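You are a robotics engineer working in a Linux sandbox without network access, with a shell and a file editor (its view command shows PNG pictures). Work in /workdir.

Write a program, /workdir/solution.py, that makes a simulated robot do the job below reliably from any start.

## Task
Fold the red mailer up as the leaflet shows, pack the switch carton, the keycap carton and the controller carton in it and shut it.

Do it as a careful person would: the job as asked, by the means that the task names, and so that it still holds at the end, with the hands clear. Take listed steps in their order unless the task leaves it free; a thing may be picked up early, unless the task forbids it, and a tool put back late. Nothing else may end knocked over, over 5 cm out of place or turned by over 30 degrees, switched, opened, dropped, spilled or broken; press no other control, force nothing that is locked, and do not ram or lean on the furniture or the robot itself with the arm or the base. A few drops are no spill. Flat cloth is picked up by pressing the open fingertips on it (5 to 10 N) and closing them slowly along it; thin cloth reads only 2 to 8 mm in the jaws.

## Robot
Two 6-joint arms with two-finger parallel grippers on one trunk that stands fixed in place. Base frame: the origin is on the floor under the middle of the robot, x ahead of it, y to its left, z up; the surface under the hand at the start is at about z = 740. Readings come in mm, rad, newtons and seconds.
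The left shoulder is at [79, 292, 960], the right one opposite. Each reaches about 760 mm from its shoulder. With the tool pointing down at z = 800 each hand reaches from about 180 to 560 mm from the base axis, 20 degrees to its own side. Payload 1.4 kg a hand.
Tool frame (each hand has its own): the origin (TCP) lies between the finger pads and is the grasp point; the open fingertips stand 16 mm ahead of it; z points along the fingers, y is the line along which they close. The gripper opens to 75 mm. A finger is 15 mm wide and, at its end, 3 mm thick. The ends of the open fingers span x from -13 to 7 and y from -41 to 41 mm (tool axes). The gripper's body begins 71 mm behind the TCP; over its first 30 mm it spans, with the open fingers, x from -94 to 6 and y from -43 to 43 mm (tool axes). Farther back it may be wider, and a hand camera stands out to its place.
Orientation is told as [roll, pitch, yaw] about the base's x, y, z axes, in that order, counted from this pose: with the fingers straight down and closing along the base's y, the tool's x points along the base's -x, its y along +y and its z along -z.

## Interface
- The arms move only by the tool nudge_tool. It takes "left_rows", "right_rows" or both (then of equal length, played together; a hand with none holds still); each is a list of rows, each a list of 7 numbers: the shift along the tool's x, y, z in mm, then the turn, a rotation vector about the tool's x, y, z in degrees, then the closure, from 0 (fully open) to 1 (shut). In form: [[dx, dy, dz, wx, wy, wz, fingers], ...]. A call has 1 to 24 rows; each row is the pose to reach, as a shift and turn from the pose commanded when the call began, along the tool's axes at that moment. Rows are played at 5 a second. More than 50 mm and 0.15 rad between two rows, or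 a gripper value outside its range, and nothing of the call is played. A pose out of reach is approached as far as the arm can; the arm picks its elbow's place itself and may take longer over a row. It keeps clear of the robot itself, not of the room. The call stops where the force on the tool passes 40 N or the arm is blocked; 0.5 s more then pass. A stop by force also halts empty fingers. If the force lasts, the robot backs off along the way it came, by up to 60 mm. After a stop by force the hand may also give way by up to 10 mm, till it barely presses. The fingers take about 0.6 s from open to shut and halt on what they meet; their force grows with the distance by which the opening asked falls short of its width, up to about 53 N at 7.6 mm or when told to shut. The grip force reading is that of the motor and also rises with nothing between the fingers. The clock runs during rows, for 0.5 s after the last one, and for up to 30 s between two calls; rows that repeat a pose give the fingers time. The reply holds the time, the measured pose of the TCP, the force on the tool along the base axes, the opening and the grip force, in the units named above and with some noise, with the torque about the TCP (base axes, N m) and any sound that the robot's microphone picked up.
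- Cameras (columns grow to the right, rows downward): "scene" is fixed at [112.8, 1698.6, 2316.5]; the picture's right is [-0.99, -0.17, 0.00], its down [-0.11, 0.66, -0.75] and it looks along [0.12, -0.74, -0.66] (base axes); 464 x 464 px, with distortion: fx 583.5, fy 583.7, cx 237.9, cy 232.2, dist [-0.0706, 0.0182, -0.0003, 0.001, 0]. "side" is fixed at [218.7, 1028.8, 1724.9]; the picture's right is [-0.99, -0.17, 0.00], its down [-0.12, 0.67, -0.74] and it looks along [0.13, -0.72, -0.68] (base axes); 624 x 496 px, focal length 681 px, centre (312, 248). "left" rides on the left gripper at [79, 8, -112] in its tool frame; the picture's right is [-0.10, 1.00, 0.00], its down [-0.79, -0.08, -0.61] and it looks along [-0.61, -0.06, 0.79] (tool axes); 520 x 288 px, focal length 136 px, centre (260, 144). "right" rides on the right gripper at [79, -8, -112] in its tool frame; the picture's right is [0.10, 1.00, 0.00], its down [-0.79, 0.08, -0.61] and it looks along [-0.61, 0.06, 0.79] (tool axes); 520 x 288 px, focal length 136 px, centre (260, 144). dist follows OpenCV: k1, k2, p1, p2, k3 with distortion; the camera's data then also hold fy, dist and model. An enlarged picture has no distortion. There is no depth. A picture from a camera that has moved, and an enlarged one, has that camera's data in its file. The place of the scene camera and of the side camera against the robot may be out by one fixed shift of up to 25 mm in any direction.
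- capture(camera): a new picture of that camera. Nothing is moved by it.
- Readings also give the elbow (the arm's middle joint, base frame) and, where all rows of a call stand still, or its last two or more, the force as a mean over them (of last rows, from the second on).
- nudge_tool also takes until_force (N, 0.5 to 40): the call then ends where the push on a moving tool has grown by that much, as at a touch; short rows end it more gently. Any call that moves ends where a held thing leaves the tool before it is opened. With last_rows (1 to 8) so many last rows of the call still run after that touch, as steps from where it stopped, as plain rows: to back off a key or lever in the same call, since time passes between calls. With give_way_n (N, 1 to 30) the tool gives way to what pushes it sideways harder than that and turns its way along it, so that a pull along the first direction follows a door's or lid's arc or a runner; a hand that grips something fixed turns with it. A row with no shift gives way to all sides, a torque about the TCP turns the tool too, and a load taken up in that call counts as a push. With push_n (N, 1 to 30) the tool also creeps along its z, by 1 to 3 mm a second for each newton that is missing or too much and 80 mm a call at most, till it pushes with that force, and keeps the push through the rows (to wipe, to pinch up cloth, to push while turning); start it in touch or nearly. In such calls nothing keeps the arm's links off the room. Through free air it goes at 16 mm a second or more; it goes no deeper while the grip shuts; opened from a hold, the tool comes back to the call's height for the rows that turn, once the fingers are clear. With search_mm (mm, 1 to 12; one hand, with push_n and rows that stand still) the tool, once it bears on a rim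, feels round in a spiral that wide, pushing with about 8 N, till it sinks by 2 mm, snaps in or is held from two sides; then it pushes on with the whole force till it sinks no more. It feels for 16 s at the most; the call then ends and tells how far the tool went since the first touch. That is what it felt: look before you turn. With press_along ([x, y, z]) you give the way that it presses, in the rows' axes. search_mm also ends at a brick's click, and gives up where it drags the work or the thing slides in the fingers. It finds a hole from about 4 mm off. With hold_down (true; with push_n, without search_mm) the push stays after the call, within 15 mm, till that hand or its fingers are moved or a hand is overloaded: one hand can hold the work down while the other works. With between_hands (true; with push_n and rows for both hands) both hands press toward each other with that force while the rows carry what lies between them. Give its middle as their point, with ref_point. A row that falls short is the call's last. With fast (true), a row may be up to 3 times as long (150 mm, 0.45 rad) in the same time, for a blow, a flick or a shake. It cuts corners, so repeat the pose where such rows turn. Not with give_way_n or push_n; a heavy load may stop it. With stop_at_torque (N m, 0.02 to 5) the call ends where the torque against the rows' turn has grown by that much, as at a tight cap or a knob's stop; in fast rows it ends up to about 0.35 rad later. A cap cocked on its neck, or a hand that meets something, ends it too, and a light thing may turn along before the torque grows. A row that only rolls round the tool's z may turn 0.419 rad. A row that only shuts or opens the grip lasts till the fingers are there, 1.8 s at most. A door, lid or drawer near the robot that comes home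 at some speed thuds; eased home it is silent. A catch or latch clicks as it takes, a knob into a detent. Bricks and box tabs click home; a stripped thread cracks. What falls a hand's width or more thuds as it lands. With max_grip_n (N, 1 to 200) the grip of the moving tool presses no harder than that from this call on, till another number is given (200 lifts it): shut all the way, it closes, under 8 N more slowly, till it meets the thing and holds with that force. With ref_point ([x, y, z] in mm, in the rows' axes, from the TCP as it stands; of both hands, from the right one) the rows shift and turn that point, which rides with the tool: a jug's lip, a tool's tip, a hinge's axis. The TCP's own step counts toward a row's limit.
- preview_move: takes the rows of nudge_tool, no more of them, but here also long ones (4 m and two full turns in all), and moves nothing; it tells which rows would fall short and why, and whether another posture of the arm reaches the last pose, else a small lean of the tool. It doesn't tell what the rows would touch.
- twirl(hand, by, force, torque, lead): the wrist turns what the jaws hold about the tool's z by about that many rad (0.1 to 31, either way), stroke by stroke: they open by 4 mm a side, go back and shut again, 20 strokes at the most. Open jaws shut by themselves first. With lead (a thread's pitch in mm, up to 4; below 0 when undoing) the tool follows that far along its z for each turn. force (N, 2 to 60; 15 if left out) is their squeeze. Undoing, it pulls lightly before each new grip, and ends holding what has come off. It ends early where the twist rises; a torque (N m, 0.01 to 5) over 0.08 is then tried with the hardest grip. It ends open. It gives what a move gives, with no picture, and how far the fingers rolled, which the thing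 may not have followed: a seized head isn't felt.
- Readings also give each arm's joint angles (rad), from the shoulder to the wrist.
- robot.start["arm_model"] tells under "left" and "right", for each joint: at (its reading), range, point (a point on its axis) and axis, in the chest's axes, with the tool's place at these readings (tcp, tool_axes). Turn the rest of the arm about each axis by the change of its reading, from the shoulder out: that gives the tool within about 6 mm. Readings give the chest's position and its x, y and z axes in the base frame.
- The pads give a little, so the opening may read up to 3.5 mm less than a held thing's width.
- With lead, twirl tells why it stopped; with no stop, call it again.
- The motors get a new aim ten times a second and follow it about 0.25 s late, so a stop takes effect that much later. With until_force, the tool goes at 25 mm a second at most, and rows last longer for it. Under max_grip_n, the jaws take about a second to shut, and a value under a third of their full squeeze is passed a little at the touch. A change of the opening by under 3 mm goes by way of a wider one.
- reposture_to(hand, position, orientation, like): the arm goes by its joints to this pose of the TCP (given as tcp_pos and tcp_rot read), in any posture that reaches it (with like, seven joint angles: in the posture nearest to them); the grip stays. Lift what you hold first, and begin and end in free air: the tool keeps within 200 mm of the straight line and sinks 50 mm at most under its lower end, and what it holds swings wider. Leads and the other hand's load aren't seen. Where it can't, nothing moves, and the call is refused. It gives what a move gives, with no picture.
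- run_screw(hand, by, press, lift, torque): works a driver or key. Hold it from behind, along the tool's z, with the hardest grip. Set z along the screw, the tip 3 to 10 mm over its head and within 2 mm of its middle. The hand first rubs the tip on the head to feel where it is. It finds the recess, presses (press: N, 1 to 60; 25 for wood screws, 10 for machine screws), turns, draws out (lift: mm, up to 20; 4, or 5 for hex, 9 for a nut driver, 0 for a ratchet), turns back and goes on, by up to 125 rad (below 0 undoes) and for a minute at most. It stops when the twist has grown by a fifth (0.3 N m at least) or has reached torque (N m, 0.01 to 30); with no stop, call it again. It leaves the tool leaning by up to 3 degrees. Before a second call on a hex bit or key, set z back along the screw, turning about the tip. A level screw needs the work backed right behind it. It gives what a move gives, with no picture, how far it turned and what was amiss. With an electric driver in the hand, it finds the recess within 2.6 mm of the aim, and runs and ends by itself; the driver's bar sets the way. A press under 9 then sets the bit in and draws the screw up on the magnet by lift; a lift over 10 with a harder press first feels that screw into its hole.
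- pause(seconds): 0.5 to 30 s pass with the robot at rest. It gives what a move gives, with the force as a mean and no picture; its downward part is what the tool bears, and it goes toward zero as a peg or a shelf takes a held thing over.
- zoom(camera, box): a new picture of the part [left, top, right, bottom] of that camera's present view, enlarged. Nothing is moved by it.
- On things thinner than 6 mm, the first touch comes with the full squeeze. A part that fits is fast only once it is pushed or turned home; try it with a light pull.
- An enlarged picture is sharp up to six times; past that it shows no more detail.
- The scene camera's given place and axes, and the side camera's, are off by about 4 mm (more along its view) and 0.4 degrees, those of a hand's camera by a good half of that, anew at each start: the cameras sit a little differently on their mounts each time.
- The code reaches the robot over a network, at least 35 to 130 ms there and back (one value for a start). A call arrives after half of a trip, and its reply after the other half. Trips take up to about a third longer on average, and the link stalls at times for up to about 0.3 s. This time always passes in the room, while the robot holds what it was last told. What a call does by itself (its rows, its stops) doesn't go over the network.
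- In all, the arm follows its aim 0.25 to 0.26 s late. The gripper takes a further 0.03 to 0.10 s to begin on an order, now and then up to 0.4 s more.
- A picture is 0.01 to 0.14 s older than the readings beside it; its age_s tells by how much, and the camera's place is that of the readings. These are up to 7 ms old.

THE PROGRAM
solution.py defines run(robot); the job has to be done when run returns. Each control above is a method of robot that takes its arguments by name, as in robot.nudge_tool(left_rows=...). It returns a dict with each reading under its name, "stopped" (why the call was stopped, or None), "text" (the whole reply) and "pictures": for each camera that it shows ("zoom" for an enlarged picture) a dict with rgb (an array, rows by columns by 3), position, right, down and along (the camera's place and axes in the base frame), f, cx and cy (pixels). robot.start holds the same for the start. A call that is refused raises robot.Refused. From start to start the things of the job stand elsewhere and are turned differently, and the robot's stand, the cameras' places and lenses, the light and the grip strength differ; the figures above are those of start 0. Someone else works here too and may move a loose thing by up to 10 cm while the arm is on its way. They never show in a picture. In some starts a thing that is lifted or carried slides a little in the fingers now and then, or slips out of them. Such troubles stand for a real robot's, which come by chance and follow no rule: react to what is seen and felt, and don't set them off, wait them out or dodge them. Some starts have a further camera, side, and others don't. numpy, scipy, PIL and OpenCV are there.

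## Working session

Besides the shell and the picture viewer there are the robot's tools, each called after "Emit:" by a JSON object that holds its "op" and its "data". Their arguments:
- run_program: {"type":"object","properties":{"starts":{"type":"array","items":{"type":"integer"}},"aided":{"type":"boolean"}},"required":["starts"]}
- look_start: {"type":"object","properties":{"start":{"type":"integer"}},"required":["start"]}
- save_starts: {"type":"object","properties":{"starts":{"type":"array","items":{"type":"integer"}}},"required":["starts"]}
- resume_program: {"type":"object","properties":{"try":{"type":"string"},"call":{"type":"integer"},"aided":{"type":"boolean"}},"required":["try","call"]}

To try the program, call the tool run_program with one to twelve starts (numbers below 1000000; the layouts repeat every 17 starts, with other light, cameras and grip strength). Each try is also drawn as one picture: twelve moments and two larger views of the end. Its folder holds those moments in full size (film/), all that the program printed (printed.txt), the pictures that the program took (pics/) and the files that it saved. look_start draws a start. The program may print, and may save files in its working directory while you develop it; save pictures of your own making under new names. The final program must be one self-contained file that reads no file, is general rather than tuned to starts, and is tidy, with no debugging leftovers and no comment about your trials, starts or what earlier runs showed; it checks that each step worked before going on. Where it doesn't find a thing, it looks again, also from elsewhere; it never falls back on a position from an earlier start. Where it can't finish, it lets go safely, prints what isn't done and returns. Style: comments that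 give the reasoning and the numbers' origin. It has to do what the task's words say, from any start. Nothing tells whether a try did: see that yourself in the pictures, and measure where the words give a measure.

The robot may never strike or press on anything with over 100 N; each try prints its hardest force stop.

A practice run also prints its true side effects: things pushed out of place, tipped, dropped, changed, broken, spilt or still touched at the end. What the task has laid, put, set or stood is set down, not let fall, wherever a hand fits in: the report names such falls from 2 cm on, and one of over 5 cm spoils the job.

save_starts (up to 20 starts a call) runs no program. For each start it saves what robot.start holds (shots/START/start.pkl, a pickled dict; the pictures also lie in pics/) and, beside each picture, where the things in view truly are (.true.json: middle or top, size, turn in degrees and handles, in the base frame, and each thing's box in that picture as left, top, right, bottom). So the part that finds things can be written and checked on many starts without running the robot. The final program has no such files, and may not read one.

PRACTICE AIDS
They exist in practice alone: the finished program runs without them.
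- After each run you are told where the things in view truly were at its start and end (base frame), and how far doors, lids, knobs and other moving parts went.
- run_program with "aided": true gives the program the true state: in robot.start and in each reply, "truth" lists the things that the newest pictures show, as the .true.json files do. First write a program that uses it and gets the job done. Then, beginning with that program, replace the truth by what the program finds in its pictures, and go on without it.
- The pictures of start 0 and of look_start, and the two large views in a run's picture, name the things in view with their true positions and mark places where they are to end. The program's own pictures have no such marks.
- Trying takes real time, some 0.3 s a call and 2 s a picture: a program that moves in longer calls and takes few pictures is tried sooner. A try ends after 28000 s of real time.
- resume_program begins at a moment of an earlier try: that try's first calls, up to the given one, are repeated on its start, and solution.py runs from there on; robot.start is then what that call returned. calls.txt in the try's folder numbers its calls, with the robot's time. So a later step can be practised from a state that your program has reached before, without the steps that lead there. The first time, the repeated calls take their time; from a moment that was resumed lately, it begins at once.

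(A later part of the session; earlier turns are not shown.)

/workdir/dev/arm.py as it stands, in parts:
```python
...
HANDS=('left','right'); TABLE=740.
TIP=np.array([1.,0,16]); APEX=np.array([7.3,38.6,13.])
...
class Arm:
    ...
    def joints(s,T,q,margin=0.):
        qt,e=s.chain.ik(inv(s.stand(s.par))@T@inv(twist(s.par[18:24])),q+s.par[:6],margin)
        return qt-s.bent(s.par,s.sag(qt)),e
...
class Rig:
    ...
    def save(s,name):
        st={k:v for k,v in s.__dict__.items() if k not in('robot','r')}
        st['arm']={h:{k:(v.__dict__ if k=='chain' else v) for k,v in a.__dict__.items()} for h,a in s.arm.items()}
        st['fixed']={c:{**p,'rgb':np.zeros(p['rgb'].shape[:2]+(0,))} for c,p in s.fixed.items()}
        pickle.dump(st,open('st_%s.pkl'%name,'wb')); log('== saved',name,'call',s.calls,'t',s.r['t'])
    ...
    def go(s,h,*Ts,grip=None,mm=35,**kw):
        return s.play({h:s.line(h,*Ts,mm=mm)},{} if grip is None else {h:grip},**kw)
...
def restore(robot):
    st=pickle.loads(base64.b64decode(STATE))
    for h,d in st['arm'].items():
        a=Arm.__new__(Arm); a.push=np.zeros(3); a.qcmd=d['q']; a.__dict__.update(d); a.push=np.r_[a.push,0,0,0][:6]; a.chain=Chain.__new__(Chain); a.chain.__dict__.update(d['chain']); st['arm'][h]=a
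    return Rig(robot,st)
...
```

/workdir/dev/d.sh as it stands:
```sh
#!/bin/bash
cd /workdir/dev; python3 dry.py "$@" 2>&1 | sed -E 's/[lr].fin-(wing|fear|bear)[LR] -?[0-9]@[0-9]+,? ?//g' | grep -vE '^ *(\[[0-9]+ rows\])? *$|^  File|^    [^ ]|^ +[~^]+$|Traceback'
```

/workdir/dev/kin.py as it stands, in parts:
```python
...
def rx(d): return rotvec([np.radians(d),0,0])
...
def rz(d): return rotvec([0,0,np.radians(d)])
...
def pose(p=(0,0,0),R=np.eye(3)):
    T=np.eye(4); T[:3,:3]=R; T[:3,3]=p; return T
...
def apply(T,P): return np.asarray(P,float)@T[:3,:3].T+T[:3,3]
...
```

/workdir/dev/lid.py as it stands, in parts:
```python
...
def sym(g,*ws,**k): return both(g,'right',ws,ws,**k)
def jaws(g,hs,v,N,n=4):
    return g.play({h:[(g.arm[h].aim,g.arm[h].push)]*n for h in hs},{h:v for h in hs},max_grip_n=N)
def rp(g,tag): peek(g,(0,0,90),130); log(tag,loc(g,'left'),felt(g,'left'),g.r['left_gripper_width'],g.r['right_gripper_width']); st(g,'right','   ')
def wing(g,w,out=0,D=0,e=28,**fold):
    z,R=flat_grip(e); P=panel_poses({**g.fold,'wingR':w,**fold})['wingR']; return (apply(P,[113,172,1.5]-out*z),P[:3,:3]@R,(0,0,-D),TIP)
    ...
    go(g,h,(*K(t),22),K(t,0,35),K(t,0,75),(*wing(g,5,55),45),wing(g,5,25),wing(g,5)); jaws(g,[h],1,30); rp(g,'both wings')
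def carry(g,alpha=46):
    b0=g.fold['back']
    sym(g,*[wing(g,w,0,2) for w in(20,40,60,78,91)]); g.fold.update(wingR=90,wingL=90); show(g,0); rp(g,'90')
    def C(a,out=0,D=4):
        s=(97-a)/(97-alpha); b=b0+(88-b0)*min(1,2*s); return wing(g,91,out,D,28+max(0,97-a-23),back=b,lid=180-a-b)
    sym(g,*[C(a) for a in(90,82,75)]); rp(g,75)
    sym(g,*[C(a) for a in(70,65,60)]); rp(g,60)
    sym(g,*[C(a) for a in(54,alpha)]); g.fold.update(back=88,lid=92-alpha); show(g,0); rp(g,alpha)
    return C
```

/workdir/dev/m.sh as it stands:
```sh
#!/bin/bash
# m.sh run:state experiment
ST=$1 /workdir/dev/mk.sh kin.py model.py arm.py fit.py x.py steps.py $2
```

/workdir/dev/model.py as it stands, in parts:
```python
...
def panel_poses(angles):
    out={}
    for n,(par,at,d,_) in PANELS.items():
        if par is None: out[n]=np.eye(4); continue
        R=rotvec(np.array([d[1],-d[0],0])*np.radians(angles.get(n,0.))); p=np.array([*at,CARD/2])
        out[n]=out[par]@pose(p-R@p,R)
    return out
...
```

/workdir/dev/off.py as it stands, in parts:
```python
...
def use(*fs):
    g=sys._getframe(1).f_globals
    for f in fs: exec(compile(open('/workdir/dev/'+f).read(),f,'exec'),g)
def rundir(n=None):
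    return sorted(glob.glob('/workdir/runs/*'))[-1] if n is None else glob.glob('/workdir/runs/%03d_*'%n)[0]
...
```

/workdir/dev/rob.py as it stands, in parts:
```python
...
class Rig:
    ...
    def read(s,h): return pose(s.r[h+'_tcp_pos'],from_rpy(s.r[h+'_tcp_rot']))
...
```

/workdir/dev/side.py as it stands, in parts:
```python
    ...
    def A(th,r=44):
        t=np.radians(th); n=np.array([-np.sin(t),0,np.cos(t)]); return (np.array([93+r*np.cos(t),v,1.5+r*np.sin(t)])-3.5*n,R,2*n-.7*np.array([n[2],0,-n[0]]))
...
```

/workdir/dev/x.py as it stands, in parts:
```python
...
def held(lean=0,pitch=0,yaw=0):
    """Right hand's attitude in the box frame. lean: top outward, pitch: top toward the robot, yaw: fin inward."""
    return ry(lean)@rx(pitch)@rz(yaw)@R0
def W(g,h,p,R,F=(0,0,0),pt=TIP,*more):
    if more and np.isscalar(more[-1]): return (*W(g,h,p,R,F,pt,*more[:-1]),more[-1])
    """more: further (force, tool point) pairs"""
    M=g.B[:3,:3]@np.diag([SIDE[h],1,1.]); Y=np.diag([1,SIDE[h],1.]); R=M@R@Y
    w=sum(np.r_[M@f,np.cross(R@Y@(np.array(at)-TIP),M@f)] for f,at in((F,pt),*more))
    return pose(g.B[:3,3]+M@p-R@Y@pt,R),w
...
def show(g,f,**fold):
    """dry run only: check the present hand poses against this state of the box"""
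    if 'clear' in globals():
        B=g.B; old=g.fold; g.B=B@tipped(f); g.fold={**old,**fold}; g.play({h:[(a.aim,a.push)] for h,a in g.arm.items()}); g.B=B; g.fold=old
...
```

```bash
cd /workdir/dev; cat arm.py; echo ------; cat model.py
```

```text
import base64
HANDS=('left','right'); TABLE=740.
TIP=np.array([1.,0,16]); APEX=np.array([7.3,38.6,13.])
STICK=np.array([.003,.0065,.005,.004,.004,.004])
SPRING=np.array([80,80,80,10,10,10.])
LASH_TORQUE=np.array([1,1,1,.05,.03,.01])
PAR_MEAN=np.r_[np.zeros(6),[0,.001,0,.006,.006,0],[0,0,0,.001,.001,.001],np.zeros(12)]
PAR_SIGMA=np.r_[np.radians([.5,.7,.7,1.4,1.4,1.4]),[.0005,.001,.001,.004,.004,.003],[.001]*6,[.7]*3,np.radians([.25]*3),[2.]*3,np.radians([.7,.7,.2])]
def log(*a):
    with open('log.txt','a') as f: print(*[np.round(x,1).tolist() if isinstance(x,np.ndarray) else (round(float(x),2) if isinstance(x,float) else x) for x in a],file=f)
def rec(**k):
    with open('rec.pkl','ab') as f: pickle.dump(k,f)
def twist(x): return pose(x[:3],rotvec(x[3:]))
def gap(A,B): return np.r_[A[:3,3]-B[:3,3],logrot(A[:3,:3]@B[:3,:3].T)]
def tip_pose(p,R): return pose(np.asarray(p,float)-R@TIP,R)
class Stop(Exception): pass
class Arm:
    def __init__(s,name,start):
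        s.name=name; s.chain=Chain(start['arm_model'][name],np.array(start['chest position']))
        s.cmd=pose(start[name+'_tcp_pos'],from_rpy(start[name+'_tcp_rot'])); s.aim=s.cmd; s.grip=0.
        s.q=s.chain.at.copy(); s.qaim=s.q.copy(); s.side=np.zeros(6); s.trim=np.zeros(6); s.push=np.zeros(6); s.qcmd=s.q.copy()
        s.cam=inv(s.cmd)@cam_pose(start['pictures'][name]); s.par=PAR_MEAN.copy()
    def sag(s,q):
        F,J,P=s.chain.fk(q,True); com=[(P[1]+P[2])/2,(P[2]+P[3])/2,P[4],(P[5]*2+F[:3,3])/3]
        return np.array([sum(m*np.cross(c-P[i],[0,0,-.00981])@J[3:,i] for c,m,f in zip(com,(1.5,1,.8,.9),(1,2,3,5)) if f>=i) for i in range(6)])
    def bent(s,par,sag): return par[:6]+par[6:12]*sag+par[12:18]*np.tanh(sag/LASH_TORQUE)
    def stand(s,par): return pose(s.chain.pt[0])@twist(par[24:])@pose(-s.chain.pt[0])
    def true(s,q=None,par=None,sag=None):
        q=s.q if q is None else q; par=s.par if par is None else par
        return s.stand(par)@s.chain.fk(q+s.bent(par,s.sag(q) if sag is None else sag))@twist(par[18:24])
    def joints(s,T,q,margin=0.):
        qt,e=s.chain.ik(inv(s.stand(s.par))@T@inv(twist(s.par[18:24])),q+s.par[:6],margin)
        return qt-s.bent(s.par,s.sag(qt)),e
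    def give(s,q):
        F,J,_=s.chain.fk(q,True); return np.r_[J[:3]+np.cross(J[3:].T,F[:3,:3]@TIP).T,J[3:]].T/1000/SPRING[:,None]
    def command(s,T,F):
        q,e=s.joints(T,s.qaim)
        if e>2: log('  unreachable',s.name,e,q,T[:3,3]); raise Stop('unreachable')
        qc=q+s.give(q)@F
        s.side=np.clip(s.side+(q-s.qaim)/.004,-1,1); s.qaim=q; s.aim=T; s.push=F; s.qcmd=qc+STICK*s.side+s.trim
        return s.chain.fk(s.qcmd)
    def felt(s):
        w=np.array([.2,.2,.2,1,1,1])*SPRING/10
        return np.linalg.lstsq(s.give(s.q)[:,:3]*w[:,None],(s.qcmd-s.q-STICK*s.side)*w,rcond=None)[0]
    def tip(s): return apply(s.true(),TIP)
class Rig:
    def __init__(s,robot,state=None):
        s.robot=robot; s.truth={}; s.calls=0; s.views=[]
        if state: s.__dict__.update(state)
        else: s.arm={h:Arm(h,robot.start) for h in HANDS}; s.fixed={c:p for c,p in robot.start['pictures'].items() if c not in HANDS}
        s.note(robot.start)
    def save(s,name):
        st={k:v for k,v in s.__dict__.items() if k not in('robot','r')}
        st['arm']={h:{k:(v.__dict__ if k=='chain' else v) for k,v in a.__dict__.items()} for h,a in s.arm.items()}
        st['fixed']={c:{**p,'rgb':np.zeros(p['rgb'].shape[:2]+(0,))} for c,p in s.fixed.items()}
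        pickle.dump(st,open('st_%s.pkl'%name,'wb')); log('== saved',name,'call',s.calls,'t',s.r['t'])
    def call(s,name,**k):
        s.calls+=1; return s.note(getattr(s.robot,name)(**k))
    def note(s,r):
        for e in r.get('truth',[]): s.truth[e['name'].replace('red mailer ','')]=e
        s.fresh=[e['name'].replace('red mailer ','') for e in r.get('truth',[])]
        if 'left_tcp_pos' in r:
            s.r=r
            for h,a in s.arm.items(): a.q=np.array(r[h+'_joint angles'])[JOINTS]
        return r
    def angles(s):
        m=s.truth['red mailer']
        return ' '.join('%s=%.1f'%(SHORT.get(k,k),s.truth[k]['now']) for k in sorted(s.fresh) if 'now' in s.truth[k] and abs(s.truth[k]['now'])>.5)+' | %d %d %d y%d t%s'%(*m['centre'],m['yaw'],m.get('tilt'))
    def play(s,paths,grips={},**kw):
        n=max(len(p) for p in paths.values())
        for first in range(0,n,24):
            args={}
            for h,p in paths.items():
                a=s.arm[h]; I=inv(a.cmd); a.grip=grips.get(h,a.grip); rows=[]
                for i in range(first,min(n,first+24)):
                    T,F,*w=p[min(i,len(p)-1)]; a.cmd=a.command(T,F); D=I@a.cmd
                    if w and w[0] is not None: a.grip=float(np.clip(1-w[0]/75,0,1))
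                    rows.append([*map(float,D[:3,3]),*map(float,np.degrees(logrot(D[:3,:3]))),float(a.grip)])
                args[h+'_rows']=rows
            r=s.call('nudge_tool',**args,**kw)
            rec(kind='move',aim={h:a.aim for h,a in s.arm.items()},true={h:a.true() for h,a in s.arm.items()},r={k:v for k,v in r.items() if k not in('pictures','text')})
            extra=[l for l in r['text'].split('\n') if not l.startswith(('left_','right_','chest','t:','stops so far')) and 'joints allow' not in l]
            if r['stopped'] or extra: log('  !!',r['stopped'],extra)
            if r['stopped']: s.resync(); raise Stop(r['stopped'])
            if 'out of reach' in r['text']: raise Stop('short')
        return r
    def resync(s):
        for h,a in s.arm.items():
            a.cmd=pose(s.r[h+'_tcp_pos'],from_rpy(s.r[h+'_tcp_rot'])); a.qaim=a.q.copy(); a.qcmd=a.q.copy(); a.aim=a.true(); a.push=np.zeros(6); a.side=np.zeros(6)
    def line(s,h,*Ts,mm=35,rad=.11):
        out=[]; A,F=s.arm[h].aim,s.arm[h].push; w0=75*(1-s.arm[h].grip)
        for B in Ts:
            B,G,*w=B if isinstance(B,tuple) else (B,np.zeros(6)); w=w[0] if w else None; dF=np.linalg.norm((G-F)*[1,1,.6,.005,.005,.005])
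            d=gap(A,B); n=int(max(1,np.ceil(np.linalg.norm(d[:3])/mm+dF/3),np.ceil(np.linalg.norm(d[3:])/rad+dF/4)))
            if w is not None: n=max(n,int(np.ceil(abs(w-w0)/12)))
            out+=[(blend(A,B,k),F+(G-F)*k,None if w is None else w0+(w-w0)*k) for k in np.arange(1,n+1)/n]; A,F=B,G; w0=w0 if w is None else w
        return out
    def go(s,h,*Ts,grip=None,mm=35,**kw):
        return s.play({h:s.line(h,*Ts,mm=mm)},{} if grip is None else {h:grip},**kw)
    def both(s,L,R,mm=35,grips={},**k):
        return s.play({'left':s.line('left',*L,mm=mm),'right':s.line('right',*R,mm=mm)},grips,**k)
    def err(s,h): return s.arm[h].tip()-apply(s.arm[h].aim,TIP)
    def force(s,h): return np.array(s.r[h+'_force'])
    def snap(s,cam): return s.call('capture',camera=cam)['pictures'][cam]
    def zoom(s,cam,box): return s.call('zoom',camera=cam,box=[float(b) for b in box])['pictures']['zoom']
    def zoom_at(s,cam,P,half):
        pic=s.fixed[cam]; X=apply(inv(cam_pose(pic)),P); x,y=project(pic,X); w=half/X[2]*pic['f']; H,W=pic['rgb'].shape[:2]
        return s.zoom(cam,[max(0,x-w),max(0,y-w),min(W,x+w),min(H,y+w)])
    def at(s,u,v,z=0): return apply(s.B,[u,v,z])
SHORT={'front wall':'front','back wall':'back','tuck flap':'tuck'}
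for _w,_s in(('left','L'),('right','R')):
    for _a,_b in(('outer wall','outer'),('wall top','top'),('inner wall','inner'),('front ear','fear'),('back ear','bear'),('lid wing','wing')): SHORT[_w+' '+_a]=_b+_s
def restore(robot):
    st=pickle.loads(base64.b64decode(STATE))
    for h,d in st['arm'].items():
        a=Arm.__new__(Arm); a.push=np.zeros(3); a.qcmd=d['q']; a.__dict__.update(d); a.push=np.r_[a.push,0,0,0][:6]; a.chain=Chain.__new__(Chain); a.chain.__dict__.update(d['chain']); st['arm'][h]=a
    return Rig(robot,st)
def find_tips(g,h):
    a=g.arm[h]; pic=g.zoom(h,[205,105,315,165]); R=cv2.GaussianBlur(pic['rgb'][...,0].astype('f4'),(0,0),1)
    seen=[]; I=inv(a.cam)
    for sg in(-1,1):
        x,y=project(pic,apply(I,APEX*[1,sg,1])).astype(int); x0,y0=max(0,x-45),max(0,y-45)
        w=R[y0:y+60,x0:x+45]; dark=w<(np.median(w[:12])+np.percentile(w[-30:],15))/2
        n,lab,stats,_=cv2.connectedComponentsWithStats(dark.astype('u1')); k=1+stats[1:,4].argmax(); ys,xs=np.nonzero(lab==k)
        top=ys<=ys.min()+3; seen.append([xs[top].mean()+x0,ys.min()+y0-.5])
    from scipy.optimize import least_squares
    o=least_squares(lambda d:(project(pic,apply(I,APEX*np.array([[1,-1,1],[1,1,1]])+d))-seen).ravel(),np.zeros(3))
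    log('tips',h,o.x,o.fun); a.cam=pose(-o.x)@a.cam
def solve_calibration(g):
    from scipy.optimize import least_squares
    B0=g.B; n=len(PAR_MEAN)
    def unpack(x): return {'left':PAR_MEAN+x[:n]*PAR_SIGMA,'right':PAR_MEAN+x[n:2*n]*PAR_SIGMA},B0@pose([*x[-3:-1],0],rz(x[-1]))
    def res(x):
        par,B=unpack(x); out=[x[:-3]]
        for h,q,sag,T in g.views:
            out.append(gap(g.arm[h].true(q,par[h],sag),B@T@inv(g.arm[h].cam))*[2,2,2,500,500,500])
        return np.concatenate(out)
    o=least_squares(res,np.zeros(2*n+3),max_nfev=4); par,g.B=unpack(o.x)
    for h in HANDS: g.arm[h].par=par[h]; g.arm[h].aim=g.arm[h].true(g.arm[h].qaim)
    log('calib',o.fun[2*n:].reshape(-1,6).std(0),g.B[:3,3],np.degrees(logrot(g.B[:3,:3]))[2]); rec(kind='calib',x=o.x)
def view(g,h):
    a=g.arm[h]; pic=g.snap(h); T,n,res=fit_flat(pic,inv(a.true()@a.cam)@g.B)
    if n>100 and res<.2: g.views.append((h,a.q.copy(),a.sag(a.q),inv(T)))
    else: log('bad view',h,n,res)
    return inv(T)@inv(a.cam)
def calibrate(g):
    c=g.B[:3,3]
    for h,sg in(('right',-1),('left',1)):
        o='left' if h=='right' else 'right'
        g.go(o,pose([300,-330*sg,900],R_DOWN))
        for k,(dx,dy,z,yaw,pitch,roll) in enumerate([(40,40,110,20,0,0),(0,0,70,80,-15,0),(-40,20,80,70,0,-25),(30,90,70,40,-30,10),(100,140,70,0,0,25),(100,50,90,-15,-15,-20),(80,40,70,60,-25,15)]):
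            T=pose(c+[dx,dy*sg,z],rz(-sg*yaw)@ry(pitch)@rx(-sg*roll)@R_DOWN); g.go(h,T,T)
            if k==0: find_tips(g,h)
            view(g,h)
    solve_calibration(g)
------
CARD=3.0
def mirrored(half): return half+[(-u,v) for u,v in half[::-1]]
def flipped(pts,su,sv=1):
    out=[(u*su,v*sv) for u,v in pts]; return out if su*sv>0 else out[::-1]
EAR=[(90,55),(133,55),(137.4,59.3),(137.4,91.7),(112.8,105.9),(90,107.4)]
PANELS={'base':(None,None,None,mirrored([(93,-51.5),(93,51.5)])),
 'front':('base',(0,-51.5),(0,-1),mirrored([(0,-98.6),(5.6,-100),(9.6,-104),(11,-109.4),(90,-109.4),(90,-51.5)])),
 'back':('base',(0,51.5),(0,1),mirrored([(90,51.5),(90,110)])),
 'lid':('back',(0,110),(0,1),mirrored([(82.3,110),(82.3,209.6)])),
 'tuck':('lid',(0,209.6),(0,1),mirrored([(77.3,209.6),(77.3,240),(75.6,248.3),(70.8,255.3),(63.8,259.9),(55.5,261.6)]))}
for _s,_u in(('R',1),('L',-1)):
    PANELS['outer'+_s]=('base',(93*_u,0),(_u,0),flipped([(93,-51.5),(99,-53),(151.3,-53),(151.3,53),(99,53),(93,51.5)],_u))
    PANELS['top'+_s]=('outer'+_s,(151.3*_u,0),(_u,0),flipped([(151.3,-48.9),(158.1,-48.7),(158.1,48.7),(151.3,48.9)],_u))
    PANELS['inner'+_s]=('top'+_s,(158.1*_u,0),(_u,0),flipped([(158.1,-48.7),(214,-45.5),(214,45.5),(158.1,48.7)],_u))
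    PANELS['fear'+_s]=('front',(90*_u,0),(_u,0),flipped(EAR,_u,-1))
    PANELS['bear'+_s]=('back',(90*_u,0),(_u,0),flipped(EAR,_u))
    PANELS['wing'+_s]=('lid',(82.3*_u,0),(_u,0),flipped([(82.3,113.4),(90.4,114.2),(97.5,117.3),(104.9,122.4),(115,132.1),(123,142.5),(131,155),(131,186),(82.3,203.2)],_u))
def panel_poses(angles):
    out={}
    for n,(par,at,d,_) in PANELS.items():
        if par is None: out[n]=np.eye(4); continue
        R=rotvec(np.array([d[1],-d[0],0])*np.radians(angles.get(n,0.))); p=np.array([*at,CARD/2])
        out[n]=out[par]@pose(p-R@p,R)
    return out
def flat_outline(step=3.):
    polys=[np.array(p[3],'f4') for p in PANELS.values()]; P=[];N=[]
    for pl in polys:
        for a,b in zip(pl,np.roll(pl,-1,0)):
            L=np.linalg.norm(b-a)
            if L<3: continue
            t=(b-a)/L; nrm=np.array([t[1],-t[0]]); k=max(1,int(L/step))
            for i in range(k):
                p=a+t*L*(i+.5)/k
                if all(cv2.pointPolygonTest(o,tuple(map(float,p+nrm*d)),False)<0 for o in polys for d in(1,3,5,7)):
                    P.append([*p,CARD]);N.append([*nrm,0])
    return np.array(P),np.array(N)
OUT_P,OUT_N=flat_outline()
def cam_pose(pic): return pose(pic['position'],Rot.from_matrix(np.c_[pic['right'],pic['down'],pic['along']]).as_matrix())
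def project(pic,X):
    z=np.maximum(X[...,2],1e-3); x=X[...,0]/z; y=X[...,1]/z
    if 'dist' in pic:
        k1,k2,p1,p2,k3=pic['dist']; r=np.minimum(x*x+y*y,1.5); k=1+r*(k1+r*(k2+r*k3))
        x,y=x*k+2*p1*x*y+p2*(r+2*x*x),y*k+p1*(r+2*y*y)+2*p2*x*y
    return np.stack([x*pic['f']+pic['cx']-.5,y*pic.get('fy',pic['f'])+pic['cy']-.5],-1)
def sample(img,xy):
    return cv2.remap(img,xy[...,0].astype('f4'),xy[...,1].astype('f4'),cv2.INTER_LINEAR,borderMode=cv2.BORDER_CONSTANT,borderValue=0)
def fit_flat(pic,T,reach=(30,30,20,12,8,5,3,2,2,2)):
    """T: blank in camera"""
    rgb=pic['rgb'].astype('f4'); H,W=rgb.shape[:2]
    red=rgb[...,0]-rgb[...,1]; lum=rgb[...,1]
    isred=(red>.35*rgb[...,0])&(red>15)&(rgb[...,2]>.6*lum); top=np.median(red[isred]) if isred.any() else 50; gr=np.median(lum[isred])
    for w in reach:
        X=apply(T,OUT_P); xy=project(pic,X); t=np.cross(OUT_N,[0,0,1])
        tt=project(pic,apply(T,OUT_P+t))-xy; nn=project(pic,apply(T,OUT_P+OUT_N))-xy
        n=np.c_[tt[:,1],-tt[:,0]]; n/=np.linalg.norm(n,axis=1)[:,None]+1e-9; n*=np.sign((n*nn).sum(1))[:,None]
        ok=(X[:,2]>20)&(xy[:,0]>3)&(xy[:,0]<W-4)&(xy[:,1]>3)&(xy[:,1]<H-4)
        s=np.arange(-w-6,w+8.1,.5); L=xy[:,None]+s[None,:,None]*n[:,None]
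        a=sample(red,L); l=sample(lum,L)
        k=np.arange(12,len(s)-16)
        gdt=a[:,k-2]+a[:,k-1]-a[:,k+1]-a[:,k+2]
        good=(a[:,k-6]>.6*top)&(a[:,k+6]<.45*top)&(np.maximum(l[:,k+8],l[:,k+15])>gr*1.15)
        sc=np.where(good,gdt,0)*(1-.5*np.abs(s[k])/w); j=sc.argmax(1); I=np.arange(len(j))
        ok&=sc[I,j]>.25*top
        jj=np.clip(j[:,None]+np.arange(-3,4),0,len(k)-1); gw=np.maximum(gdt[I[:,None],jj]-.3*gdt[I,j][:,None],0)
        d=(gw*s[k][jj]).sum(1)/(gw.sum(1)+1e-9)
        if ok.sum()<20: return T,0,99
        X=X[ok];n=n[ok];d=d[ok]; c=X.mean(0)
        g3=np.c_[n*pic['f']/X[:,2:],-(n*X[:,:2]).sum(1)*pic['f']/X[:,2]**2]
        J=np.c_[g3,np.cross(X-c,g3)]; x=np.zeros(6); pr=np.diag([1,1,1,200**2,200**2,200**2])*(.002*w*w)
        for sg in(w,w/2,w/4,w/6):
            wt=1/(1+((d-J@x)/sg)**2); x=np.linalg.solve(J.T@(J*wt[:,None])+pr,J.T@(wt*d))
        R=rotvec(x[3:]); T=pose(c+x[:3]-R@c,R)@T
    return T,int(ok.sum()),float(np.median(np.abs(d-J@x)))
```

```bash
cd /workdir/dev; cat steps.py; echo ------; cat side.py
```

```text
def looks(g,hs=HANDS,**free):
    home(g)
    for h in hs: look(g,h,free,h[0])
def pin_down(p,R,N=19,side=(0,0)): return [(np.add(p,[25,-10,105]),R),(np.add(p,[8,-4,45]),R)]+press(p,R,N,side)
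def pin_up(p,R): return [(p,R,(0,0,-2),sole(R)),(np.add(p,[0,0,8]),R),(np.add(p,[8,-4,45]),R),(np.add(p,[25,-10,105]),R)]
def fold_front(g,h='right'):
    u=27; pin=((28,22,3),held(22,6,90)); f0=g.fold['front']; c=np.array([1,-2.2,16.])
    def P(th,M,N=0,gap=0):
        pitch=np.interp(th,[35,70,95,125],[28,18,20,45]); R=held(43,pitch,90)
        t=np.radians(th); er=np.array([0,-np.cos(t),np.sin(t)]); et=np.array([0,np.sin(t),np.cos(t)])
        # the finger's face is steeper than the wall by this much; then it bears on the wall's edge
        wedge=max(0,90-pitch+14-th); s=np.radians(wedge); lever=58 if wedge>2 else 43
        tip=HINGE+[u,0,0]+58*er-(1.5+gap)*et-14*(np.cos(s)*er+np.sin(s)*et)
        return (tip,R,M/lever*et-N*er,c),lever,et
    p=P(f0,0)[0]
    both(g,h,[(p[0]+[50,-20,80],*p[1:])]*10+[(p[0]+[8,-16,14],*p[1:]),(p[0]+[0,-9,0],*p[1:])],pin_down(*pin,24))
    for ths in((f0,f0+10,f0+20,f0+30),(65,75),(85,),(95,),(105,),(117,),(129,),(141,)):
        ws=[P(th,270*min(1,(th-f0)/30),np.interp(th,[25,55,75],[2,1.5,0]))[0] for th in ths]
        both(g,h,ws,[(*pin,(0,-3,-24),sole(pin[1]))]); w,lever,et=P(ths[-1],0)
        peek(g,(0,-30,30),120); st(g,h,ths[-1],'err',g.B[:3,:3].T@g.err(h),'M',felt(g,h)@et*lever)
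    show(g,0,front=140); g.call('pause',seconds=20)
    both(g,h,[P(th,M)[0] for th,M in((130,200),(115,130),(100,60),(85,0),(72,0))]+[((u+45,-100,110),held(30,15,90))],[(*pin,(0,0,-20),sole(pin[1]))]*9+pin_up(*pin)); g.fold['front']=82
def wing_pinch(g,h,e=40):
    z=np.array([-np.cos(np.radians(e)),-np.sin(np.radians(e)),0]); R=axes(z,[0,0,1])
    if R[1,0]>0: R=axes(z,[0,0,-1])
    w=g.fold.get('wing'+h[0].upper(),0); l0=g.fold['lid']
    def K(f,b,out=0,N=0,T=0,lid=None):
        P=tipped(f)@panel_poses(dict(back=b,lid=l0 if lid is None else lid,wingR=w))['wingR']
        return (apply(P,[110,170,1.5]-out*z),P[:3,:3]@R,N*P[:3,1]+T*P[:3,2],O)
    return K
def fold_back(g,h='right'):
    pin=((142,5,3),held(35,0,0)); b0=g.fold['back']; c=(1,0,16)
    def P(b,T,out=0):
        t=np.radians(b); R=rx(np.interp(b,[75,110,140],[-5,12,22]))@held(62,0,90)
        p=on_panel(g,'lid',(92,172,-2.5),back=b,lid=g.fold['lid']+T*2.5)
        return (p+[out,0,0],R,T*np.array([0,-np.sin(t),np.cos(t)]),c)
    both(g,h,[((230,20,130),held(45,5,60)),P(b0-6,0,65),P(b0-6,0)],pin_down(*pin,18))
    go(g,h,*[P(b,2.6*(b-b0)/(140-b0)) for b in np.linspace(b0,142,8)]); show(g,0,back=140,lid=6)
    peek(g,(0,0,80),200); st(g,h,'back140'); g.call('pause',seconds=20)
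    go(g,h,*[P(b,max(0,(b-82)/25)) for b in(130,115,100,85,72)],P(72,0,65),((230,0,150),held(25,5,50))); g.fold['back']=82
    go(g,OTHER[h],*pin_up(*pin))
def fold_ears(g,h):
    pin=((25,12,3),held(25,17,90)); R=held(40,0,-62); s='R' if h=='right' else 'L'
    for k,(wall,sv) in enumerate((('b',1),('f',-1))):
        def P(a,F,r=34,z=13):
            t=np.radians(a); n=np.array([np.sin(t),sv*np.cos(t),0])
            return (np.array([90+r*np.cos(t),sv*(53-r*np.sin(t)),z])+n*5,held(40,np.interp(a,[40,120],[0,18]) if sv>0 else 0,-62),-F*n)
        way=[((185,sv*40,90),R),((160,sv*70,35),R),P(-18,0,38)]
        if k==0: both(g,h,way,pin_down(*pin,19))
        else: go(g,h,*way)
        go(g,h,*[P(a,2.2) for a in(10,30,50,70,90,110,125,141)]); show(g,0,**{wall+'ear'+s:140})
        g.call('pause',seconds=12)
        go(g,h,*[P(a,F) for a,F in((125,1.4),(105,.6),(85,0),(60,0))],((150,sv*25,30),R)); g.fold[wall+'ear'+s]=80
    both(g,h,[((185,-30,100),R)],pin_up(*pin))
------
PIN=((34,-5,3),held(30,17,90))
def rep(g,h,tag): g.zoom(h,[160,60,360,200]); st(g,h,tag)
def square(g,h):
    R=held(35,20,90)
    def F(th,M):
        t=np.radians(th); er=np.array([0,-np.cos(t),np.sin(t)]); et=np.array([0,np.sin(t),np.cos(t)])
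        return (HINGE+[50,0,0]+44*er-1.5*et,R,M/44*et,(1,-2.2,16))
    both(g,h,[((100,-100,90),R),F(58,0)],pin_down(*PIN,20))
    go(g,h,F(75,40),F(85,110),F(92,130)); peek(g); st(g,h,'front')
    def P(b,T,out=0):
        t=np.radians(b); R=rx(np.interp(b,[75,110,140],[-5,12,22]))@held(62,0,90)
        return (on_panel(g,'lid',(92,172,-2.5),back=b,lid=g.fold['lid']+T*2.5)+[out,0,0],R,T*np.array([0,-np.sin(t),np.cos(t)]),(1,0,16))
    go(g,h,F(70,0),((120,-100,80),R),((230,20,110),held(50,5,80)),P(62,0,65),P(62,0),P(75,.4),P(85,.9),P(93,1)); show(g,0,back=90); peek(g); st(g,h,'back')
    go(g,h,P(72,0),P(72,0,65),((230,0,110),held(25,5,50))); g.fold.update(front=82,back=82); peek(g); st(g,h,'squared')
def lift_side(g,h):
    R=held(-8,0,0); c=(1,2.4,14); v=-20
    def E(z,N,D=0):
        p=np.array([93+np.sqrt(121**2-z*z),v,2+z]); d=unit((p-[93,0,1.5])*[1,0,1])
        return (p,R,-N*d+min(1.1,z/35)*np.array([-d[2],0,d[0]])-[0,0,D],c)
    for k in range(4):
        go(g,h,((228,v,50),R),*land((220,v,0),R,1,pt=c,top=20),E(0,2,2),E(0,5,2))
        go(g,h,E(0,5,1),*[E(z,5) for z in(0,1.5,4,8,16,24)]); st(g,h,'caught')
        if np.linalg.norm(g.err(h))<14: break
    go(g,h,*[E(z,N) for z,N in((34,4.5),(45,4.5),(58,4),(70,3.3),(82,2.5),(92,1.5),(100,1))]); rep(g,h,'50')
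    go(g,h,((225,-22,85),held(20,8,0)),((240,-8,25),held(55,26,0)),((225,-8,12),held(55,26,0))); rep(g,h,'off')
def roll_side(g,h):
    s=h[0].upper(); v=-8; R=held(55,26,0)
    def A(th,r=44):
        t=np.radians(th); n=np.array([-np.sin(t),0,np.cos(t)]); return (np.array([93+r*np.cos(t),v,1.5+r*np.sin(t)])-3.5*n,R,2*n-.7*np.array([n[2],0,-n[0]]))
    go(g,h,((180,v,30),R,(-.7,0,.5)),((155,v,36),R,(-1,0,.3)),A(50),A(65),A(80),A(88)); show(g,0,**{'outer'+s:90}); pass
    def J(U,L,Fu):
        U=np.array([U[0],v,U[1]]); L=np.array([L[0],v,L[1]]); d=U-L; w=np.linalg.norm(d); Fl=max(0,(90+np.cross(U-[93,0,1.5],Fu)[1])/L[2])
        return (U,held(np.degrees(np.arctan2(d[2],-d[0])),26,0),Fu,(1,w/2,16),((-Fl,0,0),(1,-w/2,16)),w)
    def K(phi,zl,r=42):
        t=np.radians(phi); n=np.array([-np.cos(t),0,-np.sin(t)]); top=np.array([np.interp(phi,[0,90,180],[93,86,86]),np.interp(phi,[0,90,180],[66,60,60])])
        return J(top+r*np.array([-np.sin(t),np.cos(t)])-np.interp(phi,[45,150],[3.5,1.5])*n[::2],(95,zl),2.6*n)
    go(g,h,J((96,102),(130,50),(-1,0,0)),J((80,101),(113,48),(-1.5,0,-.5)),K(45,42)); pass
    go(g,h,K(70,42),K(90,42)); pass
    go(g,h,K(110,40),K(130,32)); pass
    pass
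    R=held(0,26,0); p=(82,v+6,13)
    go(g,h,K(150,25),(p,R,(-1,0,-4),TIP,25),(p,R,(-1,0,-1.5),TIP,25)); rep(g,h,'low')
    p=(89.6,v+6,14)
    go(g,h,*[(p,R)]*5,grip=1,max_grip_n=20); rep(g,h,'shut'); log(g.r[h+'_gripper_width'],g.r[h+'_grip_force'])
    for D,lean in((10,0),(20,-4),(24,-8),(0,0)):
        go(g,h,(p,held(lean,26,0),(0,0,-D))); rep(g,h,D); log(g.r[h+'_gripper_width'],g.r[h+'_grip_force'])
    go(g,h,(p,R),grip=.65,max_grip_n=200); rep(g,h,'open'); go(g,h,((89.6,v-22,80),R)); g.fold.update({k+s:90 for k in('outer','top','inner')})
    g.arm[h].grip=1
def seat(g,h):
    R=held(10,14,90); p=np.array([89.5,-6,62.])
    go(g,h,((100,-30,105),R),*land(p,R,4,pt=TIP,top=22),(p,R,(0,0,-8)),(p,R,(0,0,-8))); rep(g,h,8)
    go(g,h,(p,R),((89,-12,80),R),((130,-50,110),R)); rep(g,h,'off')
GRAB=(np.array([55,-54,38.]),held(30,4,90))
def grab_front(g,o):
    p,R=GRAB
    go(g,o,(p+[35,-8,75],R,O,TIP,34),(p+[10,-2,28],R),(p,R)); go(g,o,*[(p,R)]*4,grip=1,max_grip_n=30); st(g,o,'grab',g.r[o+'_gripper_width'])
def release_front(g,o):
    p,R=GRAB
    go(g,o,(p,R),(p,R,O,TIP,30),(p+[10,-2,28],R),(p+[35,-8,75],R),max_grip_n=200); g.arm[o].grip=1
def under_flap(g,h):
    p,R=GRAB; T=pose([150,0,5])@pose(O,ry(7))@pose([-150,0,0]); S=held(55,26,0); v=-8
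    both(g,h,[((255,v,50),S),((245,v,15),S)],[(apply(T,p),T[:3,:3]@R)]); peek(g,(0,0,40),230); st(g,h,'tilted')
    go(g,h,((195,v,9),S))
    both(g,h,[((190,v,20),S)],[(p+[0,0,3],R),(p,R,(0,0,-3)),(p+[0,1,0],held(30,0,90),(0,0,-14))]); peek(g,(0,0,40),230); st(g,h,'down')
```

```bash
cd /workdir; cat runs/064_start3/log.txt | cut -c1-300; cat runs/064_start3/calls.txt | tail -22 | cut -c1-200; ls runs/064_start3/pics | tail -12; cat dev/dry.py
```

```text
pinched [110.5, 63.5, 121.5] [0.7, -0.2, 0.4] 2.5 2.2
    [57.6, 71.0, 182.6] F [-0.3, 0.2, -0.1] back=83.3 bearL=89.4 innerL=100.6 outerL=89.6 topL=78.6 innerR=98.6 wingR=8.3 topR=80.5 tuck=-1.2 | 428 -6 742 y-93 t0
tuck top [112.0, 76.1, 118.9] [0.4, -0.6, -2.4] 2.5 2.2
    [58.5, 58.1, 160.9] F [-0.5, 1.0, 0.0] bearL=89.4 innerL=100.6 outerL=89.6 topL=78.6 lid=1.8 innerR=98.7 wingR=8.3 outerR=89.6 topR=80.5 tuck=90.4 | 428 -6 747 y-94 t6
both wings [111.8, 65.6, 119.7] [0.5, -0.0, -2.5] 2.5 2.3
    [112.6, 60.1, 116.9] F [1.1, -0.4, 1.3] bearL=89.4 innerL=100.6 wingL=0.8 outerL=89.6 topL=78.6 lid=1.6 innerR=98.7 wingR=4.8 outerR=89.6 topR=80.5 tuck=49.6 | 428 -5 743 y-94 t1
== saved tuck call 252 t 522.7
90 [79.9, 34.0, 124.1] [0.1, 0.2, -2.0] 2.5 2.3
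    [83.3, 32.0, 119.4] F [0.1, -0.8, -0.8] bearL=89.4 innerL=100.6 wingL=91.2 outerL=89.6 topL=78.6 lid=1.4 innerR=98.7 wingR=90.0 outerR=89.6 topR=80.5 tuck=49.6 | 428 -5 742 y-94 t1
75 [80.5, 6.8, 110.6] [-0.0, 1.6, -4.5] 2.5 2.3
    [83.3, 5.7, 106.7] F [0.1, 0.8, -3.5] innerL=100.6 wingL=91.8 outerL=89.6 topL=78.6 lid=16.8 fearR=89.5 innerR=98.7 wingR=89.5 outerR=89.6 topR=80.5 tuck=49.6 | 428 -5 741 y-94 t0
60 [79.8, 0.1, 107.4] [-0.4, -0.1, -5.4] 2.6 2.4
    [81.8, -0.3, 103.5] F [-0.1, -1.9, -4.3] innerL=100.6 wingL=92.8 outerL=89.6 topL=78.6 lid=16.7 fearR=89.5 innerR=98.7 wingR=90.5 outerR=89.6 topR=80.5 tuck=49.6 | 428 -5 741 y-94 t0
46 [78.4, -3.0, 103.6] [-0.8, -0.0, -7.2] 2.6 2.6
    [80.4, -4.4, 99.6] F [-1.0, -0.4, -7.5] innerL=100.6 wingL=94.1 outerL=89.6 topL=78.6 lid=20.4 fearR=89.5 innerR=98.7 wingR=91.5 outerR=89.6 topR=80.5 tuck=49.6 | 427 -5 741 y-94 t0
== saved carried call 260 t 532.1
free [79.7, -70.1, 97.2] [0.1, 0.4, -0.3] 14.2 13.3
    [81.2, -70.9, 95.9] F [0.1, 0.7, -0.4] front=91.0 innerL=100.6 wingL=52.5 outerL=89.6 topL=78.6 fearR=89.5 innerR=98.7 wingR=51.3 outerR=89.6 topR=80.5 tuck=49.4 | 424 5 741 y-96 t0
free [81.0, -71.1, 95.6] [0.1, 0.9, -0.4] 14.2 13.3
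    [80.9, -71.0, 95.4] F [0.1, 0.6, -0.3] front=91.0 innerL=100.6 wingL=52.5 outerL=89.6 topL=78.6 fearR=89.5 innerR=98.7 wingR=51.3 outerR=89.6 topR=80.5 tuck=49.4 | 424 5 741 y-96 t0
243 503.1 s nudge_tool
244 505.8 s nudge_tool
245 505.9 s zoom
246 510.4 s nudge_tool
247 510.5 s zoom
248 513.2 s pause
249 515.3 s nudge_tool
250 519.6 s nudge_tool
251 522.7 s nudge_tool
252 522.8 s zoom
253 527.2 s nudge_tool
254 527.4 s zoom
255 529.3 s nudge_tool
256 529.5 s zoom
257 530.8 s nudge_tool
258 531.0 s zoom
259 532.1 s nudge_tool
260 532.2 s zoom
261 533.7 s nudge_tool
262 533.9 s zoom
263 537.5 s pause
264 537.7 s zoom
311_zoom.json
311_zoom.png
313_zoom.json
313_zoom.png
315_zoom.json
315_zoom.png
317_zoom.json
317_zoom.png
319_zoom.json
319_zoom.png
321_zoom.json
321_zoom.png
"""dry.py run:state eN.py : play an experiment with perfect tracking and print tight spots."""
from off import *
import base64
use('kin.py','model.py','arm.py','fit.py','x.py','steps.py','clr.py',*sys.argv[2:])
n,name=sys.argv[1].split(':'); STATE=base64.b64encode(open(rundir(int(n))+'/st_%s.pkl'%name,'rb').read())
os.makedirs('/tmp/dry',exist_ok=True); os.chdir('/tmp/dry')
def poly_dist(Y,pl):
    a=pl; b=np.roll(pl,-1,0); t=b-a; D=Y[:,None,:2]-a; s=np.clip((D*t).sum(2)/((t*t).sum(1)+1e-9),0,1)
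    d=np.linalg.norm(D-s[...,None]*t,axis=2).min(1)
    cr=((a[:,1]>Y[:,1:2])!=(b[:,1]>Y[:,1:2]))&(D[...,0]<t[:,0]*D[...,1]/(t[:,1]+1e-12))
    return np.hypot(np.where(cr.sum(1)%2,0,d),Y[:,2]-1.5)-1.5
PL={n:np.array(p[3],float) for n,p in PANELS.items()}
LINK=('m5','wrist','fore')
def play(s,paths,grips={},**kw):
    n=max(len(p) for p in paths.values()); worst={}; PP={k:inv(s.B@P) for k,P in panel_poses(s.fold).items()}
    def note(k,d,lim,i):
        if d<lim and d<worst.get(k,(1e9,))[0]: worst[k]=(d,i)
    A={h:arm_points(s.arm[h],s.arm[h].aim,75*(1-s.arm[h].grip))[0] for h in HANDS}
    for i in range(n):
        for h,p in paths.items():
            a=s.arm[h]; a.grip=grips.get(h,a.grip); T,F,*w=p[min(i,len(p)-1)]; old=a.cmd; a.grip=a.grip if not w or w[0] is None else 1-w[0]/75; a.limited=kw.get('max_grip_n',200 if not getattr(a,'limited',0) else 0)<100
            a.cmd=a.command(T,F); a.q=a.qaim.copy(); d=gap(old,a.cmd)
            if np.linalg.norm(d[:3])>50 or np.linalg.norm(d[3:])>.15: note(h[0]+' ROW TOO LONG',0,1,i)
            note(h[0]+'.STRAIN',-np.degrees(np.abs(a.qcmd-a.q).max()),-11.5,i)
            m=np.degrees(np.minimum(a.qcmd-a.chain.rng[:,0],a.chain.rng[:,1]-a.qcmd)); note('%s.j%d'%(h[0],m.argmin()+1),m.min(),6,i)
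            A[h]=arm_points(a,T,75*(1-a.grip))[0]
            for part,X,r in A[h]:
                if part!='tip':
                    for k,I in PP.items(): note('%s.%s-%s'%(h[0],part,k),poly_dist(apply(I,X),PL[k]).min()-r,3 if part=='fin' else 8,i)
                note('%s.%s-table'%(h[0],part),X[:,2].min()-r-TABLE,-.7 if part=='tip' else 4,i)
                D=np.maximum(np.abs(X[:,[0,2]]-[0,823])-[160,27],0); note('%s.%s-shelf'%(h[0],part),np.linalg.norm(D,axis=1).min()-r,10,i)
        C={h:arm_points(s.arm[h],s.arm[h].cmd)[0] for h in HANDS}
        for h in paths:
            for part,X,r in C[h]:
                D=np.maximum(np.abs(X[:,[0,2]]-[0,800])-[160,50],0); note('CMD %s.%s-shelf'%(h[0],part),np.linalg.norm(D,axis=1).min()-r,15,i)
                D=np.c_[X[:,0]-60,np.abs(X[:,1])-300,np.maximum(X[:,2]-1000,0)]; note('CMD %s.%s-shoulder'%(h[0],part),np.linalg.norm(D,axis=1).min()-r,75,i)
        for (p,X,r),(_,X2,_) in zip(A['left'],C['left']):
            for (q,Y,t),(_,Y2,_) in zip(A['right'],C['right']):
                note('hands',np.linalg.norm(X[:,None]-Y,axis=2).min()-r-t,12,i)
                if (p in LINK and q in LINK+('motor','rail')) or (q in LINK and p in('motor','rail')):
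                    note('LINKS '+p+'/'+q,np.linalg.norm(X2[:,None]-Y2,axis=2).min()-r-t,(10 if 'rail' in(p,q) else 25),i)
    s.t=getattr(s,'t',0)+n*.2+.5
    if worst: print('   [%d rows]'%n,', '.join('%s %.0f@%d'%(k,*v) for k,v in worst.items()))
    return s.r
Rig.play=play; Rig.call=lambda s,n,**k: s.r; Rig.note=lambda s,r:r; Rig.save=lambda s,n:print('save',n,'t+',getattr(s,'t',0))
class Any(dict):
    def __missing__(s,k): return 63 if 'width' in k else 0
Rig.r=Any(); Rig.angles=lambda s:''
Rig.zoom=lambda *a:None; log=lambda *a:print(*a) if 'unreach' in str(a[0]) else None; look=peek=lambda *a,**k:None
def st(g,h,*a): print(*a[:1])
class R_: start={}
run(R_)
```

```bash
cd /workdir/dev; python3 - <<'E'
s=open('lid.py').read()
i=s.index('def carry')
s=s[:i]+'''def carry(g,alpha=46,N=6):
    b0=g.fold['back']
    sym(g,*[wing(g,w,0,2) for w in(20,40,60,78,91)]); g.fold.update(wingR=90,wingL=90); show(g,0)
    def C(a,out=0,D=3,F=1):
        s=(97-a)/(97-alpha); b=b0+(89-b0)*min(1,2*s); p,R,_,pt=wing(g,91,out,D,28+max(0,97-a-23),back=b,lid=180-a-b)
        return (p,R,(0,-F,-D),pt)
    sym(g,*[C(a) for a in(90,82,75)]); rp(g,75)
    jaws(g,HANDS,1,N,2)
    sym(g,*[C(a) for a in(70,65,60)]); rp(g,60)
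    sym(g,*[C(a) for a in(54,alpha)]); g.fold.update(back=89,lid=91-alpha); show(g,0); rp(g,alpha)
    return C
def vee(g,a,t,N=2,up=0,r=30,u=30,lean=22,more=0):
    P=panel_poses({**g.fold,'lid':180-g.fold['back']-a,'tuck':t}); A=apply(P['lid'],[u,209.6-r,0]); B=apply(P['tuck'],[u,209.6+r,0])
    d=A-B; w=np.linalg.norm(d); R=rx(np.degrees(np.arctan2(d[2],d[1]))); n=R[:,2]
    return ((A+B)/2+up*n+more/2*-R[:,1],R@held(lean,0,90),-N*n,(4,0,16),w+more)
'''
open('lid.py','w').write(s)
E
cat > e27.py <<'E'
def run(robot):
    g=restore(robot); C=carry(g); g.save('carried'); h='left'
    jaws(g,['right'],1,20,2)
    go(g,h,(*C(46,0,0,0),14),C(46,25,0,0),C(46,60,0,0),max_grip_n=200); rp(g,'left off'); g.save('one')
    go(g,h,((130,-90,170),held(30,40,40),O,TIP,54),vee(g,46,50,0,50),vee(g,46,50,0,15),vee(g,46,50,0,5),vee(g,46,50,1)); rp(g,'vee')
    for t in(70,90,112):
        go(g,h,vee(g,46,t-10,2.5),vee(g,46,t,2.5)); rp(g,t)
    show(g,0,tuck=112); g.save('vee')
E
./d.sh 64:tuck side.py lid.py e27.py
```

```text
   [1 rows] l.fin-tuck -1@0, r.fin-tuck -1@0, 
save carried t+ 10.1
   [2 rows] r.fin-tuck -1@0, 
   [5 rows] l.fin-tuck -1@1, 
save one t+ 12.5
  unreachable left 28.42997505749826 [ 0.51878782  1.02728774  0.53195787  1.56946606  1.07816656 -1.01332358] [428.87832329  35.89888011 922.86132937]
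Stop: unreachable
```

```bash
cd /workdir/dev; cat off.py; cat > t.py <<'E'
from off import *
import base64
use('kin.py','model.py','arm.py','fit.py','x.py','steps.py','clr.py','side.py','lid.py')
STATE=base64.b64encode(open(rundir(64)+'/st_tuck.pkl','rb').read())
Rig.note=lambda s,r:r
class R_: start={}
g=restore(R_); g.fold['back']=89
for xc in(380,425,460):
  g.B=pose([xc,0,740],rz(-90))
  for lean in(0,15,30,45):
    out=[]
    for a,t,up in((46,50,30),(46,50,0),(46,70,0),(46,112,0),(22,112,0),(40,55,0)):
        T=W(g,'left',*vee(g,a,t,0,up,lean=lean))[0]; A=g.arm['left']; q,e=A.joints(T,np.array([-.2,.9,1,1.,1.2,0]))
        m=np.degrees(np.minimum(q-A.chain.rng[:,0],A.chain.rng[:,1]-q)); out.append('%4.0f j%d %3.0f'%(e,m.argmin()+1,m.min()))
    print(xc,lean,' | '.join(out))
E
python3 t.py
```

```text
import sys,glob,os; sys.path.insert(0,'/workdir/dev')
from mont import mont
def use(*fs):
    g=sys._getframe(1).f_globals
    for f in fs: exec(compile(open('/workdir/dev/'+f).read(),f,'exec'),g)
def rundir(n=None):
    return sorted(glob.glob('/workdir/runs/*'))[-1] if n is None else glob.glob('/workdir/runs/%03d_*'%n)[0]
def recs(n=None):
    import pickle
    out=[]
    with open(rundir(n)+'/rec.pkl','rb') as f:
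        while True:
            try: out.append(pickle.load(f))
            except EOFError: return out
380 0   63 j4  -2 |   63 j4  -2 |    0 j4   6 |    0 j4  34 |    0 j5  58 |    0 j4   6
380 15    0 j4  -1 |    0 j4   8 |    0 j4  23 |    0 j4  50 |    0 j3  48 |    0 j4  23
380 30    0 j4  16 |    0 j4  24 |    0 j4  38 |    0 j3  61 |    0 j3  35 |    0 j4  38
380 45    0 j4  33 |    0 j4  40 |    0 j5  46 |    0 j3  50 |    0 j3  26 |    0 j5  45
425 0  105 j4  -2 |   84 j4  -2 |   27 j4  -2 |    0 j4  30 |    0 j5  60 |   23 j4  -2
425 15  123 j4  -2 |   27 j4  -2 |    0 j4  15 |    0 j4  46 |    0 j3  54 |    0 j4  14
425 30    0 j4   4 |    0 j4  14 |    0 j4  30 |    0 j4  61 |    0 j3  43 |    0 j4  30
425 45    0 j4  23 |    0 j4  31 |    0 j5  45 |    0 j5  55 |    0 j3  35 |    0 j5  44
460 0  113 j4   7 |   91 j4  -2 |   47 j4  -2 |    0 j4  25 |    0 j5  62 |   47 j4  -2
460 15   76 j4  -2 |   53 j4  -2 |    0 j4   4 |    0 j4  42 |    0 j3  61 |    0 j4   5
460 30   81 j4  -2 |    0 j4   2 |    0 j4  23 |    0 j4  57 |    0 j3  49 |    0 j4  23
460 45    0 j4  13 |    0 j4  22 |    0 j4  40 |    0 j5  54 |    0 j3  42 |    0 j4  39
```

```bash
cd /workdir/dev; sed -i 's/r=30,u=30,lean=22/r=30,u=20,lean=35/' lid.py; sed -i 's/((130,-90,170),held(30,40,40),O,TIP,54),vee(g,46,50,0,50)/((150,-80,150),held(35,35,50),O,TIP,54),vee(g,46,50,0,35)/' e27.py; ./d.sh 64:tuck side.py lid.py e27.py
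```

```text
   [1 rows] l.fin-tuck -1@0, r.fin-tuck -1@0, 
save carried t+ 10.1
   [2 rows] r.fin-tuck -1@0, 
   [5 rows] l.fin-tuck -1@1, 
save one t+ 12.5
   [21 rows] l.j4 1@17
   [3 rows] l.fin-tuck 3@2
   [2 rows] l.fin-tuck -1@0
   [3 rows] l.fin-tuck -1@2
   [1 rows] r.fin-tuck -0@0, 
save vee t+ 21.0
```

```bash
cd /workdir/dev; sed -i 's/u=20,lean=35/u=20,lean=40/' lid.py; cat > e27.py <<'E'
def run(robot):
    g=restore(robot); C=carry(g); g.save('carried'); h='left'
    jaws(g,['right'],1,20,2)
    go(g,h,(*C(46,0,0,0),14),C(46,25,0,0),C(46,60,0,0),max_grip_n=200); rp(g,'left off'); g.save('one')
    go(g,h,((150,-80,150),held(35,35,50),O,TIP,54),vee(g,46,70,0,35,more=5),vee(g,46,50,0,15),vee(g,46,50,0,5),vee(g,46,50,1)); rp(g,'vee')
    for t in(72,95):
        go(g,h,vee(g,46,t-10,2.5),vee(g,46,t,2.5)); rp(g,t)
    show(g,0,tuck=95); g.save('vee')
E
./d.sh 64:tuck side.py lid.py e27.py; ./m.sh 64:tuck "side.py lid.py e27.py"
```

```text
   [1 rows] l.fin-tuck -1@0, r.fin-tuck -1@0, 
save carried t+ 10.1
   [2 rows] r.fin-tuck -1@0, 
   [5 rows] l.fin-tuck -1@1, 
save one t+ 12.5
   [3 rows] l.fin-tuck 1@2
   [3 rows] l.fin-tuck -1@1
   [1 rows] r.fin-tuck -0@0, 
save vee t+ 20.1
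```

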